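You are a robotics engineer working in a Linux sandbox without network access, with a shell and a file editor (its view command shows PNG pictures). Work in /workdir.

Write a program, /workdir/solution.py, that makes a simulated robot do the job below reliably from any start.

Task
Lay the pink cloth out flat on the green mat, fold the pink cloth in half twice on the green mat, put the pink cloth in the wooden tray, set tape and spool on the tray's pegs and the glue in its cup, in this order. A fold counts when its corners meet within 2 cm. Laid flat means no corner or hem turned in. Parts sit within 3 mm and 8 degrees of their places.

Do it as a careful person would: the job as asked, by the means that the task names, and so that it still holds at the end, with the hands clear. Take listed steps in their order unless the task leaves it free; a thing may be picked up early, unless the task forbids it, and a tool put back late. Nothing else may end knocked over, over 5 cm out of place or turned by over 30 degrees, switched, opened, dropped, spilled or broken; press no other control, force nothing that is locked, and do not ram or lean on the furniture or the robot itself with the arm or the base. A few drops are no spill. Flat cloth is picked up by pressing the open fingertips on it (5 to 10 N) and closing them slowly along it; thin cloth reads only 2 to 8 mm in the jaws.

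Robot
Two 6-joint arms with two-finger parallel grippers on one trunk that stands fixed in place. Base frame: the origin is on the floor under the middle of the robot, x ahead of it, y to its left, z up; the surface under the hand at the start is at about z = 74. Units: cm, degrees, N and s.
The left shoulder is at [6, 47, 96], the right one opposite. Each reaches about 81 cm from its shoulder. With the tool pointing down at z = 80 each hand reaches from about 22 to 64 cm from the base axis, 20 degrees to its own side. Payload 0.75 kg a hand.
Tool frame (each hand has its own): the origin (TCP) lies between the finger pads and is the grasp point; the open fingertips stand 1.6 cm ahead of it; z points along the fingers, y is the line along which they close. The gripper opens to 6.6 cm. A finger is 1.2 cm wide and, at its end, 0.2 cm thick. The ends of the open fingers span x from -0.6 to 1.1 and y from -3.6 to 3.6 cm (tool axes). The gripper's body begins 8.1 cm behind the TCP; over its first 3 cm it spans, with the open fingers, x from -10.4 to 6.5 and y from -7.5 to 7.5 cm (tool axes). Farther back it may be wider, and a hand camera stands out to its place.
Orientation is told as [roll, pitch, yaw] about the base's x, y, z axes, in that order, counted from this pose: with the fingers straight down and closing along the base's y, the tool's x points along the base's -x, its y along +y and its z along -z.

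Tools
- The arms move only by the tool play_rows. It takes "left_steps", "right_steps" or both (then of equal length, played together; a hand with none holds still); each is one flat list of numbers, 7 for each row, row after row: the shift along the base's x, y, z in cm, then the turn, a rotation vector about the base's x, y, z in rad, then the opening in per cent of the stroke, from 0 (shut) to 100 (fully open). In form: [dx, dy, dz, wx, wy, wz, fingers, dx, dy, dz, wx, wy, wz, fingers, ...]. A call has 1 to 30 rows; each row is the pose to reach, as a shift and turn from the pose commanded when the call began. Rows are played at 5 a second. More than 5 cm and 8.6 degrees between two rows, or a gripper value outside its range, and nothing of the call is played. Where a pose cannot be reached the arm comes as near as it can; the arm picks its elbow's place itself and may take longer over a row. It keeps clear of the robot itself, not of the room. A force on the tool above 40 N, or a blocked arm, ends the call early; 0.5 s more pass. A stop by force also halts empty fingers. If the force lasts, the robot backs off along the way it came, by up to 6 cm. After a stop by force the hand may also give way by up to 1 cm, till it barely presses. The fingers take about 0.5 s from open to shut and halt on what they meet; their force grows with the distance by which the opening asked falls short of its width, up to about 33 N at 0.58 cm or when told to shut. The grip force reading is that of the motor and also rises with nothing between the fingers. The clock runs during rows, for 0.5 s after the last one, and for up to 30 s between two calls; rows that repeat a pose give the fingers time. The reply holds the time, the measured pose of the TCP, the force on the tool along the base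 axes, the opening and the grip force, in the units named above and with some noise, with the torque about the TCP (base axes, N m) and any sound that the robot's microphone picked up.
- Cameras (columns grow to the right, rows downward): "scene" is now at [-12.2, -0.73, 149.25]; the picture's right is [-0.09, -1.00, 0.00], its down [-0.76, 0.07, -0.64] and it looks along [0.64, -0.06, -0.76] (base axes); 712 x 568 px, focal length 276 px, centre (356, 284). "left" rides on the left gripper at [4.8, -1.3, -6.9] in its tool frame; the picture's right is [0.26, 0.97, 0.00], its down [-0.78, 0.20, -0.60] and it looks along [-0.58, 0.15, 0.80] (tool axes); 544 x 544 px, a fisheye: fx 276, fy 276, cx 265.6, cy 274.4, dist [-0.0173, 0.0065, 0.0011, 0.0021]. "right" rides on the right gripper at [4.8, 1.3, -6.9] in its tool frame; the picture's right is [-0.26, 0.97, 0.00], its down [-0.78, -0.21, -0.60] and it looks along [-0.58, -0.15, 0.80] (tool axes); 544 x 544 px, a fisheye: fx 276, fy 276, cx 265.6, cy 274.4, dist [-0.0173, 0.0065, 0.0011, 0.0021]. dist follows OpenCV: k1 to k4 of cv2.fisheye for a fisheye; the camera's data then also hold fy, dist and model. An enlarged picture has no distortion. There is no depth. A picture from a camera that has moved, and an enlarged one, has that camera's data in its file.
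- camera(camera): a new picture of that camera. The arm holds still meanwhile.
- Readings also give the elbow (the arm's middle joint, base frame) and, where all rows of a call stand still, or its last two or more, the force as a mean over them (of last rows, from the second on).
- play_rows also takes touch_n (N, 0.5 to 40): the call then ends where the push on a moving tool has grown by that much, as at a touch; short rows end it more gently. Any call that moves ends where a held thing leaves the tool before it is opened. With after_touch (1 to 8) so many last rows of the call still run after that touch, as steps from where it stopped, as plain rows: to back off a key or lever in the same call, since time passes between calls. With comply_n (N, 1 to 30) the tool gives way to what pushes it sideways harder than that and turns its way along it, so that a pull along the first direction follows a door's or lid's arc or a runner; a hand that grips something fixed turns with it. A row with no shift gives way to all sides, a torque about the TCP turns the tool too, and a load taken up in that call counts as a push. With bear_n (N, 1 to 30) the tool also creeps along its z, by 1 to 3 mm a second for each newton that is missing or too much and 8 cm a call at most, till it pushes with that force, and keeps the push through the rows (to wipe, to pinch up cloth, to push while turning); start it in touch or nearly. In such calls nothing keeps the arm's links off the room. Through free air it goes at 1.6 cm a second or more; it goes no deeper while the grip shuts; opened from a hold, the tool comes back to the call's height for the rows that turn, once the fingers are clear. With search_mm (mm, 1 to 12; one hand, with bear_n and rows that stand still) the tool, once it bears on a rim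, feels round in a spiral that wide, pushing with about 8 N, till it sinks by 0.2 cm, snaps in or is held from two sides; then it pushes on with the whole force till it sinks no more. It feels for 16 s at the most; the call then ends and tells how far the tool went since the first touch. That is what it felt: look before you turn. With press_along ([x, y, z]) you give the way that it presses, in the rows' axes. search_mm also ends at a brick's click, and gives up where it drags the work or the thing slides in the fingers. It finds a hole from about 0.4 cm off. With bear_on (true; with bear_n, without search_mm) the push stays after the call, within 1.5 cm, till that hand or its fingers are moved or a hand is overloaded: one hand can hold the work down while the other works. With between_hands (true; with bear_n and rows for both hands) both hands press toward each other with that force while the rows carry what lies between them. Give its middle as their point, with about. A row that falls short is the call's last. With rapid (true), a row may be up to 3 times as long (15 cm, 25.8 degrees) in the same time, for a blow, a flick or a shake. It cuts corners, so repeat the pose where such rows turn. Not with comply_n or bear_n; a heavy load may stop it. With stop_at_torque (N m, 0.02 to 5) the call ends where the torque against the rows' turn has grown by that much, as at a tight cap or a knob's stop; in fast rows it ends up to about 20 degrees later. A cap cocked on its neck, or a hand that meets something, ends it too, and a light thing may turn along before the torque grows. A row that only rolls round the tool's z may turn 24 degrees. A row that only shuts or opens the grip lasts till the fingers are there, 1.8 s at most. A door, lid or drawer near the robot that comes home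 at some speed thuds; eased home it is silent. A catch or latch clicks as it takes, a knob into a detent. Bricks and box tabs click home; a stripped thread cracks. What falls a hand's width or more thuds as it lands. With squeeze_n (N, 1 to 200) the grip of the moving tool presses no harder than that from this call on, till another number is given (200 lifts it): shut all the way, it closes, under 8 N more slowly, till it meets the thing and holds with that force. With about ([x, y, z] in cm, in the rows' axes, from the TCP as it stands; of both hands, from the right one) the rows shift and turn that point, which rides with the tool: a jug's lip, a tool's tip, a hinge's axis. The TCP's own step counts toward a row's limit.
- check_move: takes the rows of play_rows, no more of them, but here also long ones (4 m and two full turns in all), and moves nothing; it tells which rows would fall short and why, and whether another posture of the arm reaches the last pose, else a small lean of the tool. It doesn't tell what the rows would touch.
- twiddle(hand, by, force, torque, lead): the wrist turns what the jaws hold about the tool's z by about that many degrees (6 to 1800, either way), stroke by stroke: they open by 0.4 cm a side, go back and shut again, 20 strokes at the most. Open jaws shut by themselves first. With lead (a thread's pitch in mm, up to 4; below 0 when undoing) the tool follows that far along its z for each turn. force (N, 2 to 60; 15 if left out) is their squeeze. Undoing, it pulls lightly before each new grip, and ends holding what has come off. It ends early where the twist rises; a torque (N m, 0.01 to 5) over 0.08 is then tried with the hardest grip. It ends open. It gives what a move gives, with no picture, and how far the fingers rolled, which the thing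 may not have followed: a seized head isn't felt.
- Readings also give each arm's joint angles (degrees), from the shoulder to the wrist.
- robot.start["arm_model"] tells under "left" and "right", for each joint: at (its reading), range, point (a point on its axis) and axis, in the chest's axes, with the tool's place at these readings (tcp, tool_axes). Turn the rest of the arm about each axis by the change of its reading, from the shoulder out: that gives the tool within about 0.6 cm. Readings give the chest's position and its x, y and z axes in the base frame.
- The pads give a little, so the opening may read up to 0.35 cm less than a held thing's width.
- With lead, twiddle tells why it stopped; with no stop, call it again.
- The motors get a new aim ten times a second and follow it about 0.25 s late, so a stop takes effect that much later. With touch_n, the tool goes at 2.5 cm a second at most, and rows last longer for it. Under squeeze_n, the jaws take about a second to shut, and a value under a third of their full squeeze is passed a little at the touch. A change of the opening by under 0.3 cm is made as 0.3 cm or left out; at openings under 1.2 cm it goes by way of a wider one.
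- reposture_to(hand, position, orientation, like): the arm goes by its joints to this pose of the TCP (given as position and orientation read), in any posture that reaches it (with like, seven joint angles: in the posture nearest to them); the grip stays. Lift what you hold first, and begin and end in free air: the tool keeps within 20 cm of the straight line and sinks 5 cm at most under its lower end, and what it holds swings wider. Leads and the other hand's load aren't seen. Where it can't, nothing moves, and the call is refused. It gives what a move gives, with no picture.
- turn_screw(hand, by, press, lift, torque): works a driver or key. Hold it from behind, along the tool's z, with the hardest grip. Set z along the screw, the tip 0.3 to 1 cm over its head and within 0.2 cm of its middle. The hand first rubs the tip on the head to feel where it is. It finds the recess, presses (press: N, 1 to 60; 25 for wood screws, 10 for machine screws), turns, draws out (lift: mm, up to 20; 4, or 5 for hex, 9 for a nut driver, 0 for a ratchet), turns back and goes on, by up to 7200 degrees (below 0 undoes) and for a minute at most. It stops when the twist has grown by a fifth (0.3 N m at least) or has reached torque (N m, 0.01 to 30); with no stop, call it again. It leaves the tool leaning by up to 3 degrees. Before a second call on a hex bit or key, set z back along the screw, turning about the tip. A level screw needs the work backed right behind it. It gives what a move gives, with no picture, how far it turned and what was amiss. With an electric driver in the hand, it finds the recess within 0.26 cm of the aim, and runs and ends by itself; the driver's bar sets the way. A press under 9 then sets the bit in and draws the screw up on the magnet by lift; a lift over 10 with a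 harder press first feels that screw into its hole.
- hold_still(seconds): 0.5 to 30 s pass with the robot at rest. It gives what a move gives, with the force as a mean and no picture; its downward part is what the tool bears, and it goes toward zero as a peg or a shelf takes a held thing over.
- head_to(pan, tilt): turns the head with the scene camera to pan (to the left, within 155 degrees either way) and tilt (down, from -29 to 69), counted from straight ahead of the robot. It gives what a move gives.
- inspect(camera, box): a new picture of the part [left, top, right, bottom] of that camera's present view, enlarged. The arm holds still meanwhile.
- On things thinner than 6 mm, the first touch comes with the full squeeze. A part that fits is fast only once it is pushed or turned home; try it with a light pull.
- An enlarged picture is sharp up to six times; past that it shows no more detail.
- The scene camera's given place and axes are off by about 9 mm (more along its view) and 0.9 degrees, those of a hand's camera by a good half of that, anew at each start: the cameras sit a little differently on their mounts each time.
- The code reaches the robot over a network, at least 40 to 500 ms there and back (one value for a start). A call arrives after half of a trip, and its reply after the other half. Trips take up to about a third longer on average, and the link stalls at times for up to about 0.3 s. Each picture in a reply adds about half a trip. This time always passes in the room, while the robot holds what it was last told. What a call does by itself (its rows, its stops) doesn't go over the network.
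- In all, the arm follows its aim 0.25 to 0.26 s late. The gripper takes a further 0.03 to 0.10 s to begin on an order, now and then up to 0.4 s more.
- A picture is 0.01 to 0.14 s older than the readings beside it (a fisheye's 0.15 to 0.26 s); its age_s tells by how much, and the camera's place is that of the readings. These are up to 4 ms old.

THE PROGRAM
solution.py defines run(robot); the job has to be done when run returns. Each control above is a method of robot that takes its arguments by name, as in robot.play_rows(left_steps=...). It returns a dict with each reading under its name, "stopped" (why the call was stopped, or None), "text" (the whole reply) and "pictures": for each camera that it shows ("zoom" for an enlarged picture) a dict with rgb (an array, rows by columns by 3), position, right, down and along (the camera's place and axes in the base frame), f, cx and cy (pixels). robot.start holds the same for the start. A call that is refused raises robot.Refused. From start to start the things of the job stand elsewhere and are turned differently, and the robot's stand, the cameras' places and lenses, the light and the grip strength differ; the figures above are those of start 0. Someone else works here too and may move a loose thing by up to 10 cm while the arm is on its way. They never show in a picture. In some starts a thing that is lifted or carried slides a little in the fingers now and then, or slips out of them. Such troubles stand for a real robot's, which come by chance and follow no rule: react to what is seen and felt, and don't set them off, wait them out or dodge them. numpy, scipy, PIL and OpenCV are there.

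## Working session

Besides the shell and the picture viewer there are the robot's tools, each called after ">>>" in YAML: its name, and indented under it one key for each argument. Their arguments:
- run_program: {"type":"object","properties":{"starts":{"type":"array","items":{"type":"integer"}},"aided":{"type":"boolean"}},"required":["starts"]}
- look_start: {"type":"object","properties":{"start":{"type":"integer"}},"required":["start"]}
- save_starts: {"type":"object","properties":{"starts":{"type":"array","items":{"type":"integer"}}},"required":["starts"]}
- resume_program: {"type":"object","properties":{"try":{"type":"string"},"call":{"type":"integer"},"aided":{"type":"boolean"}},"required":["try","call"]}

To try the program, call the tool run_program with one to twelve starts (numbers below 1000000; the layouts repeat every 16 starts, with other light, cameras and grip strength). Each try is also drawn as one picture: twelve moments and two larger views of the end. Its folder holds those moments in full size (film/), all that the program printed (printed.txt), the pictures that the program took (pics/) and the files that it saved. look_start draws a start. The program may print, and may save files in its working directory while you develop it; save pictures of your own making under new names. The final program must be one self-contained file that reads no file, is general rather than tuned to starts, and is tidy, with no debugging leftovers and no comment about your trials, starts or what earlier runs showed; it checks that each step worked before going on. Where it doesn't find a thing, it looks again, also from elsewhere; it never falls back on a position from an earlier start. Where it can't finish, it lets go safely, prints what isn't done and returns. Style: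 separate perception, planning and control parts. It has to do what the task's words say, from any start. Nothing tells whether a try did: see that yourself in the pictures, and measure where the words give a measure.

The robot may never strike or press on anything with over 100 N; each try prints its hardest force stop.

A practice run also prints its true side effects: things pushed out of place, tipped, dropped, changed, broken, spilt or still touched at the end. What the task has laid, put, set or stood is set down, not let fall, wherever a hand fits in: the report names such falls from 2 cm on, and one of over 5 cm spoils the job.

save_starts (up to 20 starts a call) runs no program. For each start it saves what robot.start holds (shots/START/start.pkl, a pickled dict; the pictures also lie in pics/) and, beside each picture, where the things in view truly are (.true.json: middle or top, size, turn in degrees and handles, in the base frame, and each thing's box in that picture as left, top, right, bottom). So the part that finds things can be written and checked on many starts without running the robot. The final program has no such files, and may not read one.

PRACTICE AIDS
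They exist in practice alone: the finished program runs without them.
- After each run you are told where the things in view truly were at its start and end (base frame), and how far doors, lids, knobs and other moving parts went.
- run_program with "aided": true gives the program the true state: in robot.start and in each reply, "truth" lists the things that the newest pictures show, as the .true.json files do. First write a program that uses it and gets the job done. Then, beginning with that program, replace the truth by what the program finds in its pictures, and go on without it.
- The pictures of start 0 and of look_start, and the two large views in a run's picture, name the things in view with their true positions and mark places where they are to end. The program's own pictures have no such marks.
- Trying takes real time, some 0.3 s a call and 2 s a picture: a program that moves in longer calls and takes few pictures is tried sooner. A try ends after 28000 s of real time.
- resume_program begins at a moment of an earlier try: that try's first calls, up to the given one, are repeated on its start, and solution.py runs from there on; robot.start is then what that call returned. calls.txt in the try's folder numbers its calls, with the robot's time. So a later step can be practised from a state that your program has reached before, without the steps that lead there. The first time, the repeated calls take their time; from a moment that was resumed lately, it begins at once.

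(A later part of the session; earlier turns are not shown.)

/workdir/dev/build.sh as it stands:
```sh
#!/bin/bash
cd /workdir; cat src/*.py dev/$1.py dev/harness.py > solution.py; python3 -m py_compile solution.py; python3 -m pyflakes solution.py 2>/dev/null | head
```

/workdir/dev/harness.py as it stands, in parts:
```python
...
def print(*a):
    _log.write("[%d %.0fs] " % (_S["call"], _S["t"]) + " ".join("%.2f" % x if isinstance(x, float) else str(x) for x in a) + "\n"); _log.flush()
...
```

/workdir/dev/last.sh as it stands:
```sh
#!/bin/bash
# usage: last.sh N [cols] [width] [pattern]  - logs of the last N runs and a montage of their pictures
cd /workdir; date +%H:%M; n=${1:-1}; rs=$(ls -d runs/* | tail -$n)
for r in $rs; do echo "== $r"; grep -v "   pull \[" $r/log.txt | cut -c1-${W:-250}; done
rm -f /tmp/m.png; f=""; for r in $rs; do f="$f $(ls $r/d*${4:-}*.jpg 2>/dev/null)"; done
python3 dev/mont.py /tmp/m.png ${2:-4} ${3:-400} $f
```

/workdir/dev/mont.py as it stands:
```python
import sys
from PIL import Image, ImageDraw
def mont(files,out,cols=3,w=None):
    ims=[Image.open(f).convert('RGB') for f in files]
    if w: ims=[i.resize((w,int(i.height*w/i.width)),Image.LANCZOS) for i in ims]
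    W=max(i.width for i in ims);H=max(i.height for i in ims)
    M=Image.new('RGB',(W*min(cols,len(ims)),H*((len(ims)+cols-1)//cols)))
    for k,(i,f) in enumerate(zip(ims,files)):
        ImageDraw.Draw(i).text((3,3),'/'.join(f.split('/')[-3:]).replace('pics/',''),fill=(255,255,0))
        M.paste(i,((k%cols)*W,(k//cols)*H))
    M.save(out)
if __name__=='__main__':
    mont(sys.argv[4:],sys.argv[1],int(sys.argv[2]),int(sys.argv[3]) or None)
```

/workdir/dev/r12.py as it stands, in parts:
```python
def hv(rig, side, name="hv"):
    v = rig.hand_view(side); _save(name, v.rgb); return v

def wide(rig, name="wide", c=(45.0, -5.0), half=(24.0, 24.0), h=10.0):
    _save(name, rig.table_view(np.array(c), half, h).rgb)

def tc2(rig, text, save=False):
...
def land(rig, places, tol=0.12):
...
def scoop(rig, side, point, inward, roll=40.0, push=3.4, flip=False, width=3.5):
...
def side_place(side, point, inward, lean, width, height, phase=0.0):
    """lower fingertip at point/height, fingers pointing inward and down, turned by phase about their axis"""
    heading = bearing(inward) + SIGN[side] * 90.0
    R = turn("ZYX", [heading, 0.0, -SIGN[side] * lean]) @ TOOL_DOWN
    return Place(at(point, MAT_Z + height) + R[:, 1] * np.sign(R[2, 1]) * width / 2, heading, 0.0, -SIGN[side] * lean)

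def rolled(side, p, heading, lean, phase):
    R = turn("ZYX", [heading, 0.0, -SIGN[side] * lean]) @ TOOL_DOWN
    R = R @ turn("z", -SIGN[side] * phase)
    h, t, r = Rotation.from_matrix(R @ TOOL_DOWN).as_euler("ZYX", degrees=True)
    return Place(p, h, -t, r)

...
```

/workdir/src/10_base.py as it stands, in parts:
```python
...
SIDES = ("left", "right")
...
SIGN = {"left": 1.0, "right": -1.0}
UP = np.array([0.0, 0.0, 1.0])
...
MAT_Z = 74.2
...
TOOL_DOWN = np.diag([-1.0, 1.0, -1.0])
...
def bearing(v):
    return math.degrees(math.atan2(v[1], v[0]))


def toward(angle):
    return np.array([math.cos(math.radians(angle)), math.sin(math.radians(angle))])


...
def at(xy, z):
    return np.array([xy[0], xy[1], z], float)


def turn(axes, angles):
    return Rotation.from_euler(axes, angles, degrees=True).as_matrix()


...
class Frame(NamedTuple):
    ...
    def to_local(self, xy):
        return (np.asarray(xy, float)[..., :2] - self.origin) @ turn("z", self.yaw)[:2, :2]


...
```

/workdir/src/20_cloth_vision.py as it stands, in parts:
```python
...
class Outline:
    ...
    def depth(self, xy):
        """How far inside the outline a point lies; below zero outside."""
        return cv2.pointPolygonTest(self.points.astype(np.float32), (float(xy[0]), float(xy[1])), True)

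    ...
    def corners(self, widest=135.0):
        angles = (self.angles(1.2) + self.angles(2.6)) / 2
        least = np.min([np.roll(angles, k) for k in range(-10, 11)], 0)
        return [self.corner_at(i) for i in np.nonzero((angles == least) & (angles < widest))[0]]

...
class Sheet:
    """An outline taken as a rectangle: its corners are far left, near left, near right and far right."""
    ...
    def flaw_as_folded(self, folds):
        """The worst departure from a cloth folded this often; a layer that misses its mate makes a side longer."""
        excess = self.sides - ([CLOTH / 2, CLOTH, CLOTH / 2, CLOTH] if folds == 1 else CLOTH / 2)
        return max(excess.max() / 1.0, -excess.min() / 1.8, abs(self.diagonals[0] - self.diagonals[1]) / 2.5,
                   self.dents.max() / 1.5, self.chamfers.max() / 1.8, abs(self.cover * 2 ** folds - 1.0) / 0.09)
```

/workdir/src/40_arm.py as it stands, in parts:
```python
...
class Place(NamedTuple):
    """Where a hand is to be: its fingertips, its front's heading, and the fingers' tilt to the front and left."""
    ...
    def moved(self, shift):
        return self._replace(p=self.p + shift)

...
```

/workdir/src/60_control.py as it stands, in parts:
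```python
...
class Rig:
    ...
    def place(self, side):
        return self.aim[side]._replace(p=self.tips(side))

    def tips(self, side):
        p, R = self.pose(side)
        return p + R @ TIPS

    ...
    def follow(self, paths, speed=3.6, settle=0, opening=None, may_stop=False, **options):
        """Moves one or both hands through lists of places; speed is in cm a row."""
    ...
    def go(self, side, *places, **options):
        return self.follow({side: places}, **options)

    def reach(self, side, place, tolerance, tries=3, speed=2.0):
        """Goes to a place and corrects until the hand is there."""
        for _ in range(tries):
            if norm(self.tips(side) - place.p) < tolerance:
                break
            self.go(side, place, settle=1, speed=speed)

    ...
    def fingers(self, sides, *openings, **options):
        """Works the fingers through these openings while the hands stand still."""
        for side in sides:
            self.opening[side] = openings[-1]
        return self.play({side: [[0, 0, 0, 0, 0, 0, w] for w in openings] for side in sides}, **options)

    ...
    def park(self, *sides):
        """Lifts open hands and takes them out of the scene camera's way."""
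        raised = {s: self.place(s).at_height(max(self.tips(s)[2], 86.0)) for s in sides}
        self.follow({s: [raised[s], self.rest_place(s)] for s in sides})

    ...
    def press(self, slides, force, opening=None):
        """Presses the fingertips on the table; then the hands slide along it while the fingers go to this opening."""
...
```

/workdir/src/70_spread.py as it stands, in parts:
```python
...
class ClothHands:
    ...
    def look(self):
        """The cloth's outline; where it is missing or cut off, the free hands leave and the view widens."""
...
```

View /tmp/m.png

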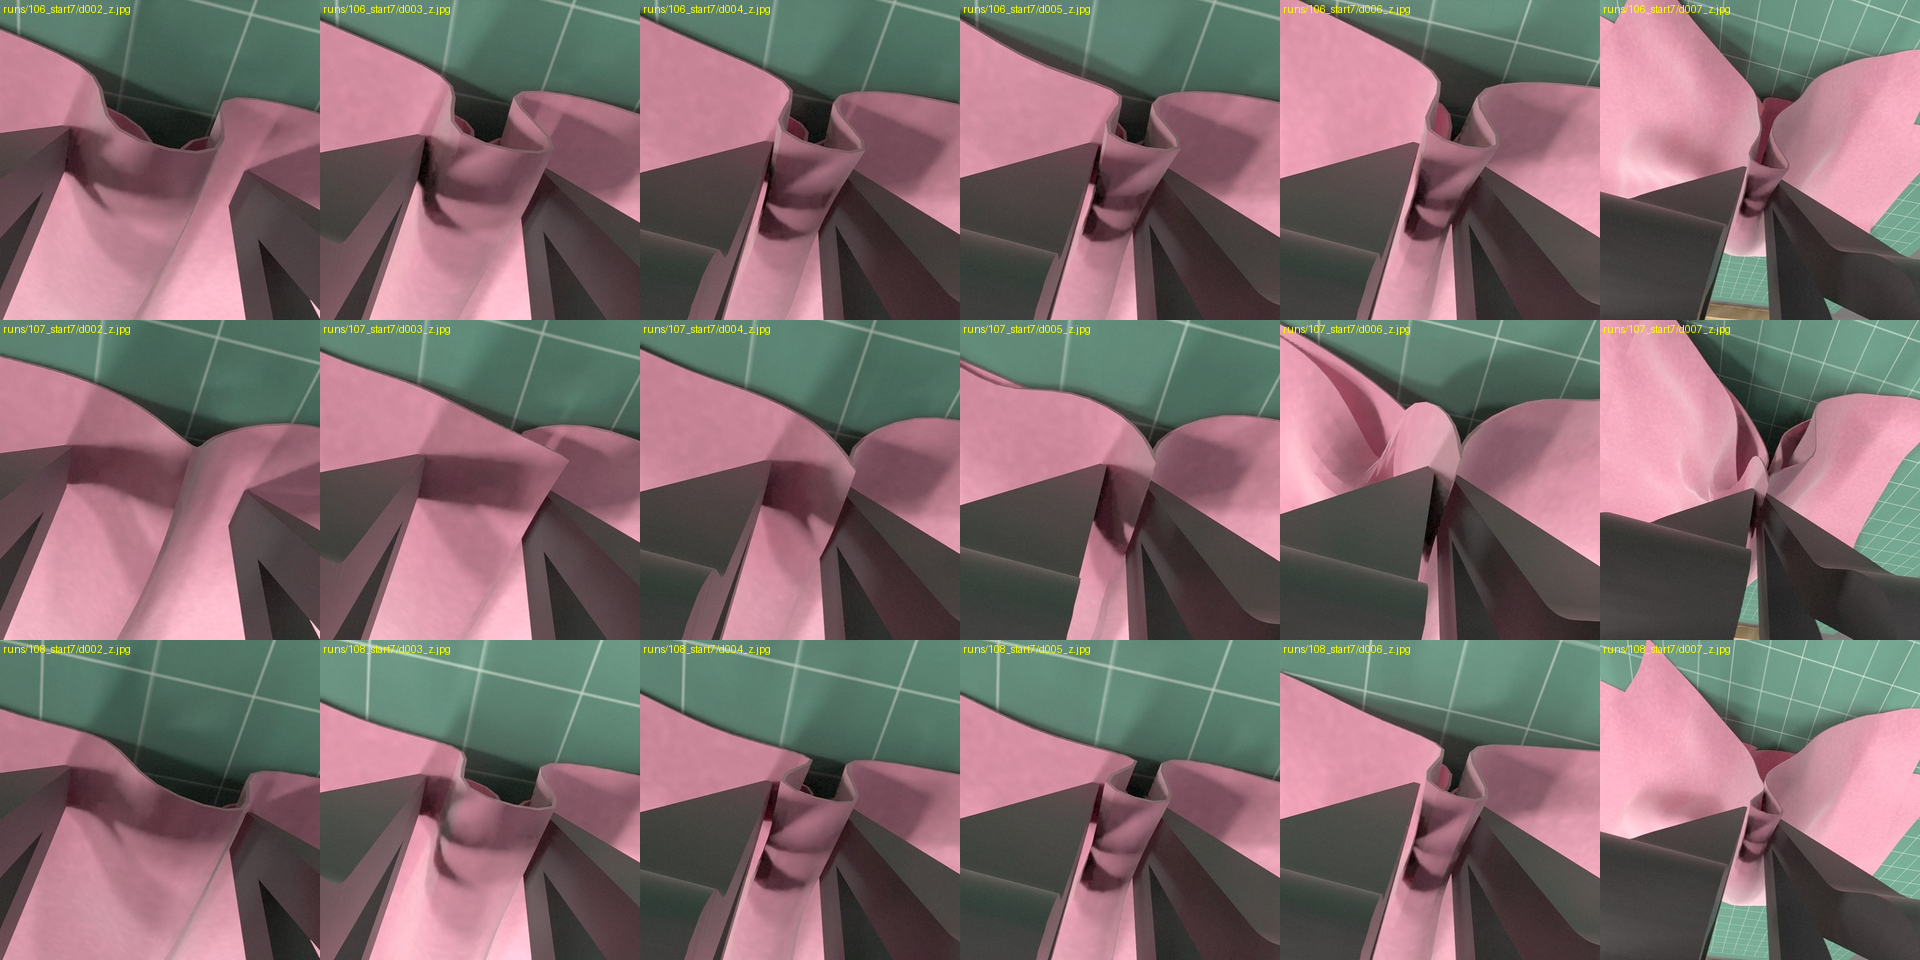

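```bash
cd /workdir; cat >> dev/r12.py <<'EOF'

def arch(w, a=5.0, b=4.0, force=8.0, close=3.4, tilt=30.0, lean=55.0, width=4.2, depth=2.3, low=0.35, stop=2.0, press=False):
    rig = w.rig; sh = Sheet(w.look(), rig.mat); tc2(rig, "start")
    c, n = sh.corners[1], sh.inwards[0]; u = toward(bearing(n) + 90.0); heading = bearing(-n)
    edge = turn("ZY", [heading, -tilt]) @ TOOL_DOWN @ [0.55, 0.0, 0.0]
    pl = Place(at(c + a * u + b * n, MAT_Z) - edge, heading, tilt)
    P = lambda along, inside, h, width=width: side_place("left", c + along * u + inside * n, n, lean, width, h)
    rig.follow({"right": [pl.moved(10 * UP), pl.moved(2.5 * UP)], "left": [P(a, -12.0, 12.0), P(a, -8.0, 3.0)]}, opening=6.4)
    land(rig, {"right": pl.moved(0.5 * UP)}, 0.25)
    B = dict(bear_n=force, press_along=[0, 0, -1])
    rig.fingers(["right"], *[6.4] * 12, **B); rig.fingers(["right"], *np.linspace(6.4, close, 5)[1:], close, **B); tc2(rig, "arch")
    X = (rig.tips("right")[:2] - c) @ u; print("X", X, "inside", (rig.tips("right")[:2] - c) @ n)
    rig.go("left", P(X, -3.0, 1.2), P(X, -1.5, low), opening=width, settle=2, speed=1.5); rig.reach("left", P(X, -1.5, low), 0.2, tries=1); hv(rig, "left"); hv(rig, "right")
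    if press: rig.press({"left": (1.5 + depth) * n}, 1.0)
    else: rig.go("left", P(X, depth, low), speed=0.8, settle=1, may_stop=True)
    print("in", rig.tips("left") - P(X, depth, low).p); hv(rig, "left"); tc2(rig, "in")
    rig.fingers(["right"], 4.5); rig.go("right", rig.place("right").moved(at(3 * n, 5.0)), rig.place("right").moved(at(14 * n, 10.0)), speed=2.0); tc2(rig, "freed"); hv(rig, "left")
    rig.go("left", P(stop, depth, low + 0.2), speed=0.8, settle=1, may_stop=True); tc2(rig, "slid"); hv(rig, "left")
    rig.go("left", P(stop, depth, low + 0.5, 2.0), opening=2.0, speed=0.8)
    if rig.fingers(["left"], 0.0): rig.fingers(["left"], 0.0)
    rig.go("left", rig.place("left").moved(4 * UP), speed=1.5, settle=1, may_stop=True); tc2(rig, "lift"); hv(rig, "left")
EOF
dev/build.sh r12; printf '%s\n' "arch(w)" "arch(w, b=5.0, close=2.6, lean=50.0, press=True)" > dev/queue
```

```text
(no output)
```

>>> resume_program:
  try: "081_start7"
  call: 104
  aided: true

```text
start 7: the program ran to its end; ended at 251 s after 28 calls; force stops 0; side effects: kit cloth is still touched; picture: runs/109_start7/film.png
truly, at the start (base frame, cm): pink cloth middle [47.5, 32.1, 76.5], its own corners [[36.7, 33.5, 74.3], [43.6, 27.7, 74.1], [43.6, 23.8, 74.6], [50.9, 37.3, 74.1]], 20% lying open; green mat top [49.0, -10.0, 74.2], turned -90.0 degrees; wooden tray top [56.0, -47.0, 74.5], turned -90.0 degrees; narrow green tape roll middle [29.9, -39.7, 74.8], turned -175.0 degrees; copper wire spool middle [30.6, -46.9, 76.0], turned 172.0 degrees; small white glue bottle middle [30.0, -54.9, 78.7], turned -167.0 degrees; wooden tray middle [51.5, -47.0, 75.7], turned -90.0 degrees
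truly, at the end (base frame, cm): pink cloth middle [45.4, -3.8, 75.1], its own corners [[28.7, 3.3, 80.6], [29.0, 4.0, 81.2], [63.2, 3.5, 74.9], [62.2, 2.3, 75.4]], 49% lying open; green mat top [49.0, -10.0, 74.2], turned -90.0 degrees; wooden tray top [56.0, -47.0, 74.5], turned -90.0 degrees; narrow green tape roll middle [29.9, -39.7, 74.8], turned -175.0 degrees; copper wire spool middle [30.6, -46.9, 76.0], turned 172.0 degrees; small white glue bottle middle [30.0, -54.9, 78.7], turned -167.0 degrees; wooden tray middle [51.5, -47.0, 75.7], turned -90.0 degrees
```

>>> resume_program:
  try: "081_start7"
  call: 104
  aided: true

```text
start 7: the program ran to its end; ended at 253 s after 28 calls; force stops 0; side effects: kit cloth is still touched; picture: runs/110_start7/film.png
truly, at the start (base frame, cm): pink cloth middle [47.5, 32.1, 76.5], its own corners [[36.7, 33.5, 74.3], [43.6, 27.7, 74.1], [43.6, 23.8, 74.6], [50.9, 37.3, 74.1]], 20% lying open; green mat top [49.0, -10.0, 74.2], turned -90.0 degrees; wooden tray top [56.0, -47.0, 74.5], turned -90.0 degrees; narrow green tape roll middle [29.9, -39.7, 74.8], turned -175.0 degrees; copper wire spool middle [30.6, -46.9, 76.0], turned 172.0 degrees; small white glue bottle middle [30.0, -54.9, 78.7], turned -167.0 degrees; wooden tray middle [51.5, -47.0, 75.7], turned -90.0 degrees
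truly, at the end (base frame, cm): pink cloth middle [45.7, -4.0, 74.9], its own corners [[30.1, 3.1, 74.3], [29.8, 3.9, 80.9], [63.4, 3.3, 74.8], [62.3, 2.2, 75.4]], 48% lying open; green mat top [49.0, -10.0, 74.2], turned -90.0 degrees; wooden tray top [56.0, -47.0, 74.5], turned -90.0 degrees; narrow green tape roll middle [29.9, -39.7, 74.8], turned -175.0 degrees; copper wire spool middle [30.6, -46.9, 76.0], turned 172.0 degrees; small white glue bottle middle [30.0, -54.9, 78.7], turned -167.0 degrees; wooden tray middle [51.5, -47.0, 75.7], turned -90.0 degrees
```

```bash
cd /workdir; W=200 dev/last.sh 2 6 320 _hv | grep -v pull
```

```text
01:57
== runs/109_start7
[1 217s] arch(w)
[2 217s]   look d001_scene.jpg cover 0.49 [[29.6, 4.6, 74.3], [29.9, 5.0, 74.3], [64.5, 2.9, 74.7], [63.5, 1.8, 75.4]] 0.49
[3 217s]   TC start L [ 1.   1.1 -0.7] R [0.3 0.4 0. ] A-B [34.25 -2.45  0.75] gap 34.9 at [64.15  4.79  0.4 ] [array([32.2, 43.1, 28.3]), array([ 32.5, -43.4,  28.4])] [0.0, 0.0]
[5 224s]    land {'right': array([0.45, 0.16, 0.12])}
[6 226s]    land {'right': array([-0.15, -0.  , -0.03])}
[9 232s]   TC arch L [ 1.   1.2 -0.5] R [0.2 0.4 0. ] A-B [31.7  -2.6   0.85] gap 32.4 at [63.35  5.19  0.6 ] [array([34.4, 13. ,  4.4]), array([34. ,  3.5,  0.4])] [6.37, 3.38]
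[9 232s] X 5.31 inside 2.85
[14 238s] in [-0.    0.22 -0.12]
[16 238s]   TC in L [ 1.   1.2 -0.5] R [0.2 0.2 0.1] A-B [31.4 -2.4  0.8] gap 32.1 at [63.35  5.19  0.6 ] [array([34. ,  3.1,  1.9]), array([34.1,  3.5,  0.4])] [4.19, 3.38]
[19 243s]   TC freed L [ 1.   1.1 -0.6] R [0.1 0.4 0. ] A-B [32.65 -1.85  0.8 ] gap 33.2 at [63.35  5.19  0.5 ] [array([34. ,  3. ,  1.8]), array([ 33.3, -11.2,   9.6])] [4.16, 4.47]
[22 246s]   TC slid L [ 1.   1.1 -0.6] R [-0.2  0.1  0.1] A-B [34.1  -1.4   0.65] gap 34.7 at [63.35  5.19  0.5 ] [array([30.7,  3.1,  1.9]), array([ 33.2, -11.3,   9.6])] [4.19, 4.47]
[27 250s]   TC lift L [ 1.   1.2 -0.5] R [0.3 0.7 0.6] A-B [33.85 -0.75 -5.75] gap 35.0 at [62.85  5.39  0.6 ] [array([30.5,  3.7,  5.6]), array([ 33.2, -11.3,   9.6])] [0.21, 4.47]
[28 250s] real time 81
== runs/110_start7
[1 217s] arch(w, b=5.0, close=2.6, lean=50.0, press=True)
[2 217s]   look d001_scene.jpg cover 0.49 [[29.6, 4.6, 74.3], [29.9, 5.0, 74.3], [64.5, 2.9, 74.7], [63.5, 1.8, 75.4]] 0.49
[3 217s]   TC start L [ 1.   1.1 -0.7] R [0.3 0.4 0. ] A-B [34.25 -2.45  0.75] gap 34.9 at [64.15  4.79  0.4 ] [array([32.2, 43.1, 28.3]), array([ 32.5, -43.4,  28.4])] [0.0, 0.0]
[5 224s]    land {'right': array([0.4 , 0.19, 0.14])}
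[6 226s]    land {'right': array([-0.01,  0.05, -0.06])}
[9 231s]   TC arch L [ 1.1  1.1 -0.6] R [0.4 0.4 0. ] A-B [31.45 -2.35  0.8 ] gap 32.2 at [63.15  5.09  0.5 ] [array([34.3, 12.9,  4.3]), array([34. ,  2.5,  0.4])] [6.37, 2.47]
[9 231s] X 5.30 inside 3.88
[14 240s]     pressed [('left', array([34.02,  2.81, 76.01]), [-6.8, 7.9, 6.6])]
[14 240s] in [ 0.01  0.1  -0.15]
[16 240s]   TC in L [ 1.1  1.1 -0.6] R [0.  2.8 1.1] A-B [31.35 -0.45  0.15] gap 31.9 at [63.05  5.19  0.5 ] [array([34. ,  2.8,  1.7]), array([34. ,  2.5,  0.4])] [4.16, 2.47]
[19 246s]   TC freed L [ 1.   1.1 -0.6] R [0.2 2.7 0.1] A-B [32.1  -0.3   0.75] gap 32.7 at [62.95  5.19  0.5 ] [array([34.1,  2.7,  1.7]), array([ 33.6, -12. ,   9.8])] [4.16, 4.47]
[22 248s]   TC slid L [ 1.   1.1 -0.6] R [-0.8  2.7  1.1] A-B [33.   -0.1   0.25] gap 33.9 at [62.95  5.19  0.5 ] [array([30.4,  3. ,  1.8]), array([ 33.5, -12.1,   9.8])] [4.19, 4.47]
[27 253s]   TC lift L [ 1.1  1.1 -0.6] R [-0.3  0.8  6.6] A-B [32.9  -0.75 -2.5 ] gap 34.2 at [63.05  5.19  0.5 ] [array([30.9,  3.6,  5.4]), array([ 33.5, -12.2,   9.9])] [0.18, 4.47]
[28 253s] real time 84
```

View /tmp/m.png

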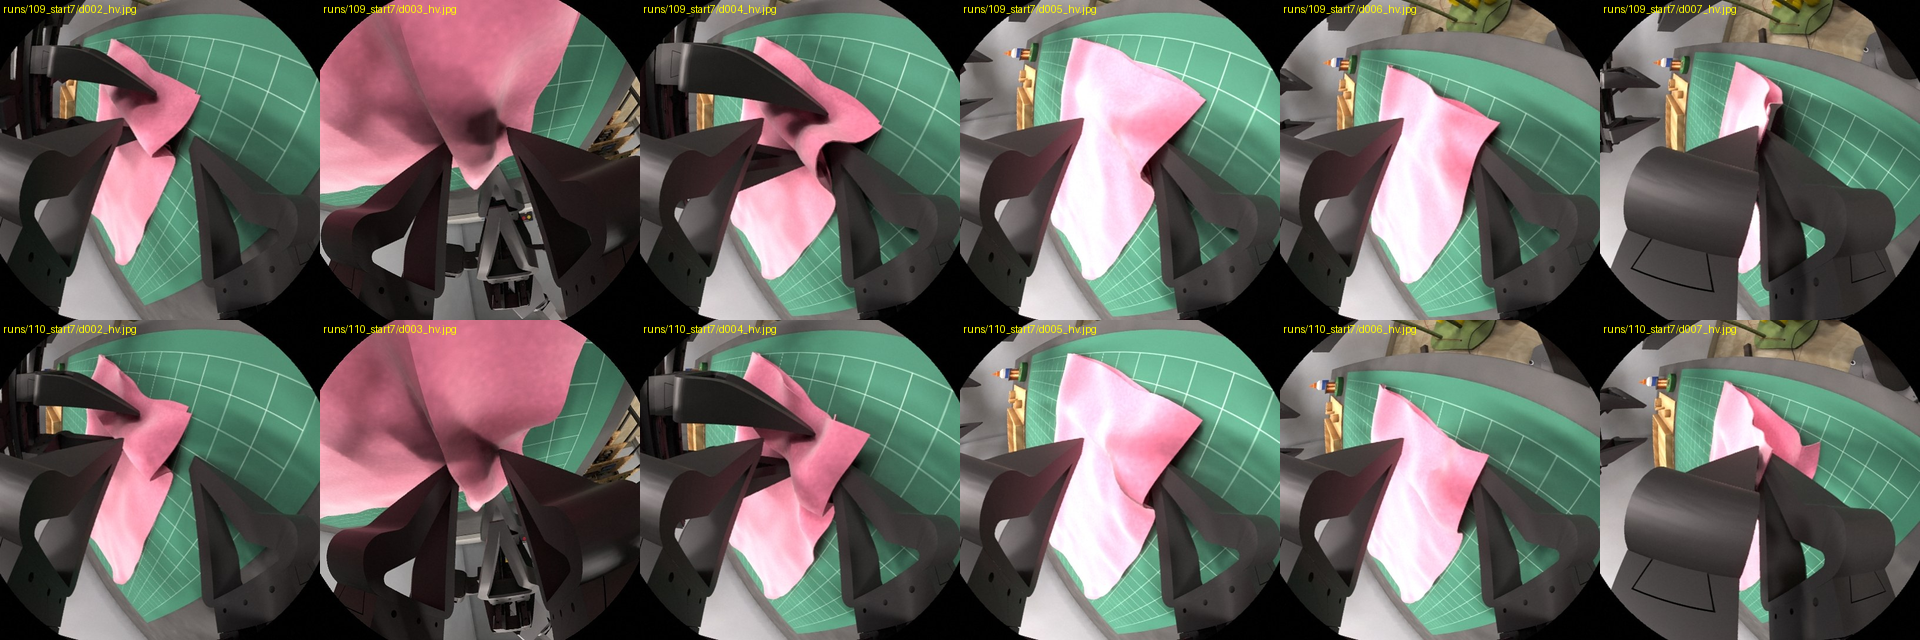

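```bash
cd /workdir; cat >> dev/r12.py <<'EOF'

def grips(w, a=5.0, b=4.0, force=8.0, close=3.6, tilt=30.0, lean=55.0, width=4.2, depth=2.5, low=0.35, stop=2.0, roll=35.0, push=3.8, pics=False):
    rig = w.rig; sh = Sheet(w.look(), rig.mat); tc2(rig, "start")
    c, n = sh.corners[1], sh.inwards[0]; u = toward(bearing(n) + 90.0); heading = bearing(-n)
    edge = turn("ZY", [heading, -tilt]) @ TOOL_DOWN @ [0.55, 0.0, 0.0]
    pl = Place(at(c + a * u + b * n, MAT_Z) - edge, heading, tilt)
    P = lambda along, inside, h, width=width: side_place("left", c + along * u + inside * n, n, lean, width, h)
    rig.follow({"right": [pl.moved(10 * UP), pl.moved(2.5 * UP)], "left": [P(a, -12.0, 12.0), P(a, -8.0, 3.0)]}, opening=6.4)
    land(rig, {"right": pl.moved(0.5 * UP)}, 0.25)
    B = dict(bear_n=force, press_along=[0, 0, -1])
    rig.fingers(["right"], *[6.4] * 12, *np.linspace(6.4, close, 5)[1:], close, **B); tc2(rig, "arch")
    X = (rig.tips("right")[:2] - c) @ u; print("X", X, "inside", (rig.tips("right")[:2] - c) @ n)
    rig.go("left", P(X, -3.0, 1.2), P(X, -1.5, low), opening=width, settle=2, speed=1.5); rig.reach("left", P(X, -1.5, low), 0.2, tries=1)
    if pics: hv(rig, "right")
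    rig.go("left", P(X, depth, low), speed=0.8, settle=1, may_stop=True)
    print("in", rig.tips("left") - P(X, depth, low).p); hv(rig, "left"); tc2(rig, "in")
    rig.fingers(["right"], 4.5); rig.go("right", rig.place("right").moved(at(3 * n, 5.0)), rig.place("right").moved(at(20 * n, 10.0)), speed=2.5)
    rig.go("left", P(stop, depth, low + 0.2), speed=0.8, settle=1, may_stop=True); tc2(rig, "slid")
    rig.go("left", P(stop, depth, low + 0.3, 2.0), P(stop, depth, low + 0.3, 1.0), opening=2.0, speed=0.8)
    if rig.fingers(["left"], 0.0): rig.fingers(["left"], 0.0)
    now = Sheet(w.look(), rig.mat); m = sh.inwards[2]; M = now.corners[2] + (stop + 0.2) * u; M = M - now.outline.depth(M) * m
    scoop(rig, "right", M, m, roll=roll, push=push); tc2(rig, "scooped"); hv(rig, "left"); hv(rig, "right")
    return sh, now

def f2(w, lean=45.0, phase=160.0, stretch=0.5, h=15.0, xb=29.0, tail=2.0, low=1.8, y=-3.0, **k):
    sh, now = grips(w, **k); rig = w.rig; yaw = rig.mat.yaw; u, v = toward(yaw), toward(yaw + 90.0)
    g = {s: rig.tips(s)[:2] for s in SIDES}; inset = {s: (g[s] - now.corners[i]) @ -v * SIGN[s] for s, i in zip(SIDES, (1, 2))}
    span = (g["left"] - g["right"]) @ v + stretch; print("inset", inset, "span", span, "tails", [(g[s] - now.corners[i]) @ u for s, i in zip(SIDES, (1, 2))])
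    def P(m, z, ph): return {s: [rolled(s, at(m + SIGN[s] * v * span / 2, MAT_Z + z), yaw, lean, ph)] for s in SIDES}
    m0 = (g["left"] + g["right"]) / 2; m1 = np.array([xb, y])
    rig.follow(P(m0, 4.0, 10), speed=1.5); rig.follow(P((m0 + m1) / 2, h / 2 + 2, 40), speed=2.0); rig.follow(P(m1, h, 70), speed=2.0, settle=2); tc2(rig, "up", True)
    o = w.look(); loc = rig.mat.to_local(o.points); far = Sheet(o, rig.mat).corners[[0, 3]]; print("far", far)
    E = far.mean(0); G = E - tail * u + v * (inset["right"] - inset["left"]) / 2
    for d, z, ph in ((-13.0, 13.0, 100), (-7.0, 9.5, 125), (-2.5, 5.5, 148), (-0.5, 3.0, phase), (0.0, low, phase)):
        rig.follow(P(G + d * u, z, ph), speed=2.0, settle=1); tc2(rig, "d %.1f" % d)
        if d in (-7.0, -0.5): wide(rig, "w", E - 8 * u, (14, 14), 10)
    hv(rig, "left"); hv(rig, "right")
    rig.fingers(SIDES, 1.2)
    rig.follow({s: [rig.place(s).moved(at(SIGN[s] * d * v, z)) for d, z in ((2.0, 1.0), (4.0, 2.0), (6.0, 6.0))] for s in SIDES}, speed=1.2)
    rig.park(*SIDES); tc2(rig, "free"); wide(rig, "w", E - 8 * u, (14.0, 14.0), 2.0); Sheet(w.look(), rig.mat).flaw_as_folded(2)
EOF
dev/build.sh r12; printf '%s\n' "f2(w)"  > dev/queue
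```

```text
(no output)
```

>>> resume_program:
  try: "081_start7"
  call: 104
  aided: true

```text
start 7: the program ran to its end; ended at 285 s after 51 calls; force stops 0; side effects: none; picture: runs/111_start7/film.png
truly, at the start (base frame, cm): pink cloth middle [47.5, 32.1, 76.5], its own corners [[36.7, 33.5, 74.3], [43.6, 27.7, 74.1], [43.6, 23.8, 74.6], [50.9, 37.3, 74.1]], 20% lying open; green mat top [49.0, -10.0, 74.2], turned -90.0 degrees; wooden tray top [56.0, -47.0, 74.5], turned -90.0 degrees; narrow green tape roll middle [29.9, -39.7, 74.8], turned -175.0 degrees; copper wire spool middle [30.6, -46.9, 76.0], turned 172.0 degrees; small white glue bottle middle [30.0, -54.9, 78.7], turned -167.0 degrees; wooden tray middle [51.5, -47.0, 75.7], turned -90.0 degrees
truly, at the end (base frame, cm): pink cloth middle [45.8, -5.2, 74.6], its own corners [[53.6, 2.6, 76.5], [53.7, 3.1, 76.2], [53.9, 2.6, 74.8], [53.1, 1.3, 75.2]], 25% lying open; green mat top [49.0, -10.0, 74.2], turned -90.0 degrees; wooden tray top [56.0, -47.0, 74.5], turned -90.0 degrees; narrow green tape roll middle [29.9, -39.7, 74.8], turned -175.0 degrees; copper wire spool middle [30.6, -46.9, 76.0], turned 172.0 degrees; small white glue bottle middle [30.0, -54.9, 78.7], turned -167.0 degrees; wooden tray middle [51.5, -47.0, 75.7], turned -90.0 degrees
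```

```bash
cd /workdir; W=200 dev/last.sh 1 5 380 | grep -v pull
```

```text
02:01
== runs/111_start7
[1 217s] f2(w)
[2 217s]   look d001_scene.jpg cover 0.49 [[29.6, 4.6, 74.3], [29.9, 5.0, 74.3], [64.5, 2.9, 74.7], [63.5, 1.8, 75.4]] 0.49
[3 217s]   TC start L [ 1.   1.1 -0.7] R [0.3 0.4 0. ] A-B [34.25 -2.45  0.75] gap 34.9 at [64.15  4.79  0.4 ] [array([32.2, 43.1, 28.3]), array([ 32.5, -43.4,  28.4])] [0.0, 0.0]
[5 224s]    land {'right': array([0.43, 0.08, 0.02])}
[6 226s]    land {'right': array([-0.08, -0.02, -0.05])}
[8 231s]   TC arch L [ 0.9  1.1 -0.5] R [0.3 0.5 0. ] A-B [32.4  -3.1   0.85] gap 33.1 at [63.95  4.79  0.6 ] [array([34.3, 13. ,  4.4]), array([34. ,  3.6,  0.4])] [6.37, 3.56]
[8 231s] X 5.28 inside 2.73
[11 236s] in [ 0.39  0.3  -0.05]
[13 236s]   TC in L [ 0.9  1.1 -0.5] R [0.6 0.2 0. ] A-B [31.35 -2.75  0.85] gap 32.2 at [63.95  4.79  0.6 ] [array([34.4,  3. ,  1.9]), array([34. ,  3.6,  0.4])] [4.19, 3.56]
[17 244s]   TC slid L [ 1.   1.2 -0.5] R [-0.2  0.2  0.2] A-B [34.2  -1.7   0.45] gap 34.8 at [63.95  4.89  0.6 ] [array([31. ,  3. ,  1.8]), array([ 33.1, -17.2,   9.8])] [4.16, 4.45]
[20 246s]   look d003_scene.jpg cover 0.48 [[29.4, 3.3, 76.3], [29.5, 4.1, 77.0], [64.3, 3.0, 74.9], [63.3, 1.8, 75.4]] 0.49
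[22 256s]     pressed [('right', array([30.79, -6.64, 75.61]), [-2.2, -2.3, 3.4])]
[23 258s] scooped [0.31 3.93 1.38] 0.18
[24 258s]   TC scooped L [ 1.   1.2 -0.5] R [0.1 0.8 0.6] A-B [34.45 -1.4  -1.35] gap 35.0 at [63.95  4.89  0.6 ] [array([30.4,  3.7,  1.2]), array([30.8, -6.7,  1.3])] [0.18, 0.18]
[26 258s] inset {'left': np.float64(1.673784795011304), 'right': np.float64(3.7696434727333985)} span 10.93 tails [np.float64(1.393050433169177), np.float64(2.5411358952208047)]
[30 264s]   TC up L [ 0.8  1.2 -0.6] R [0.4 1.  0.3] A-B [ 24.5    0.7  -16.15] gap 30.0 at [53.55  4.49  0.4 ] [array([29. ,  2.3, 14.8]), array([29.1, -8.5, 15. ])] [0.18, 0.21]
[31 264s]   look d007_scene.jpg cover 0.28 [[28.8, 0.8, 91.0], [29.1, 1.8, 91.3], [53.9, 2.6, 74.7], [53.1, 1.4, 75.3]] 0.38
[31 264s] far [[ 53.46   5.65]
 [ 54.37 -13.07]]
[33 266s]   TC d -13.0 L [ 0.8  1.3 -0.6] R [-0.1  1.5  0. ] A-B [ 14.05   0.5  -14.5 ] gap 20.7 at [53.55  4.49  0.4 ] [array([38.9,  2.6, 13.2]), array([39.1, -8.1, 12.7])] [0.18, 0.18]
[35 268s]   TC d -7.0 L [ 0.8  1.3 -0.6] R [-0.6  1.5  0.1] A-B [  7.9    0.4  -10.25] gap 13.7 at [53.55  4.49  0.4 ] [array([44.7,  2.7,  9.2]), array([44.8, -8.2,  9.3])] [0.18, 0.18]
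[38 270s]   TC d -2.5 L [ 0.8  1.3 -0.6] R [-1.   1.2  0.3] A-B [ 2.9   0.25 -6.25] gap 7.7 at [53.55  4.49  0.4 ] [array([49.4,  2.7,  5.4]), array([49.4, -8.3,  5.2])] [0.18, 0.18]
[40 272s]   TC d -0.5 L [ 0.8  1.3 -0.6] R [-1.   1.   0.5] A-B [ 0.8  -0.25 -3.45] gap 4.3 at [53.55  4.49  0.4 ] [array([51.3,  3. ,  2.7]), array([51.5, -8.1,  2.9])] [0.18, 0.18]
[43 274s]   TC d 0.0 L [ 0.8  1.3 -0.4] R [-1.   1.1  0.5] A-B [ 0.2  -0.   -2.55] gap 3.2 at [53.55  4.49  0.5 ] [array([52. ,  2.8,  1.8]), array([52. , -8.2,  1.7])] [0.18, 0.18]
[49 284s]   TC free L [ 0.8  1.3 -0.4] R [ 0.1  0.5 -0.3] A-B [-0.15 -0.9  -1.35] gap 2.1 at [53.55  4.49  0.5 ] [array([33. , 42.9, 29.3]), array([ 33. , -42.9,  28.9])] [1.17, 1.2]
[51 284s]   look d013_scene.jpg cover 0.25 [[53.6, 2.6, 76.5], [53.7, 3.1, 76.2], [53.9, 2.6, 74.8], [53.1, 1.3, 75.2]] 0.25
[51 284s]   folded? 2 flaw 0.78 cover 0.254 sides [17.27 17.74 18.28 17.53] diag [24.18 25.85] dents [0.05 0.14 0.06 0.56] cham [-0.23  0.58  0.81  1.03] ext 13.4 TRUE gap 2.1 rel [[17.2, -0.4, 2.2], 
[51 284s] real time 182
```

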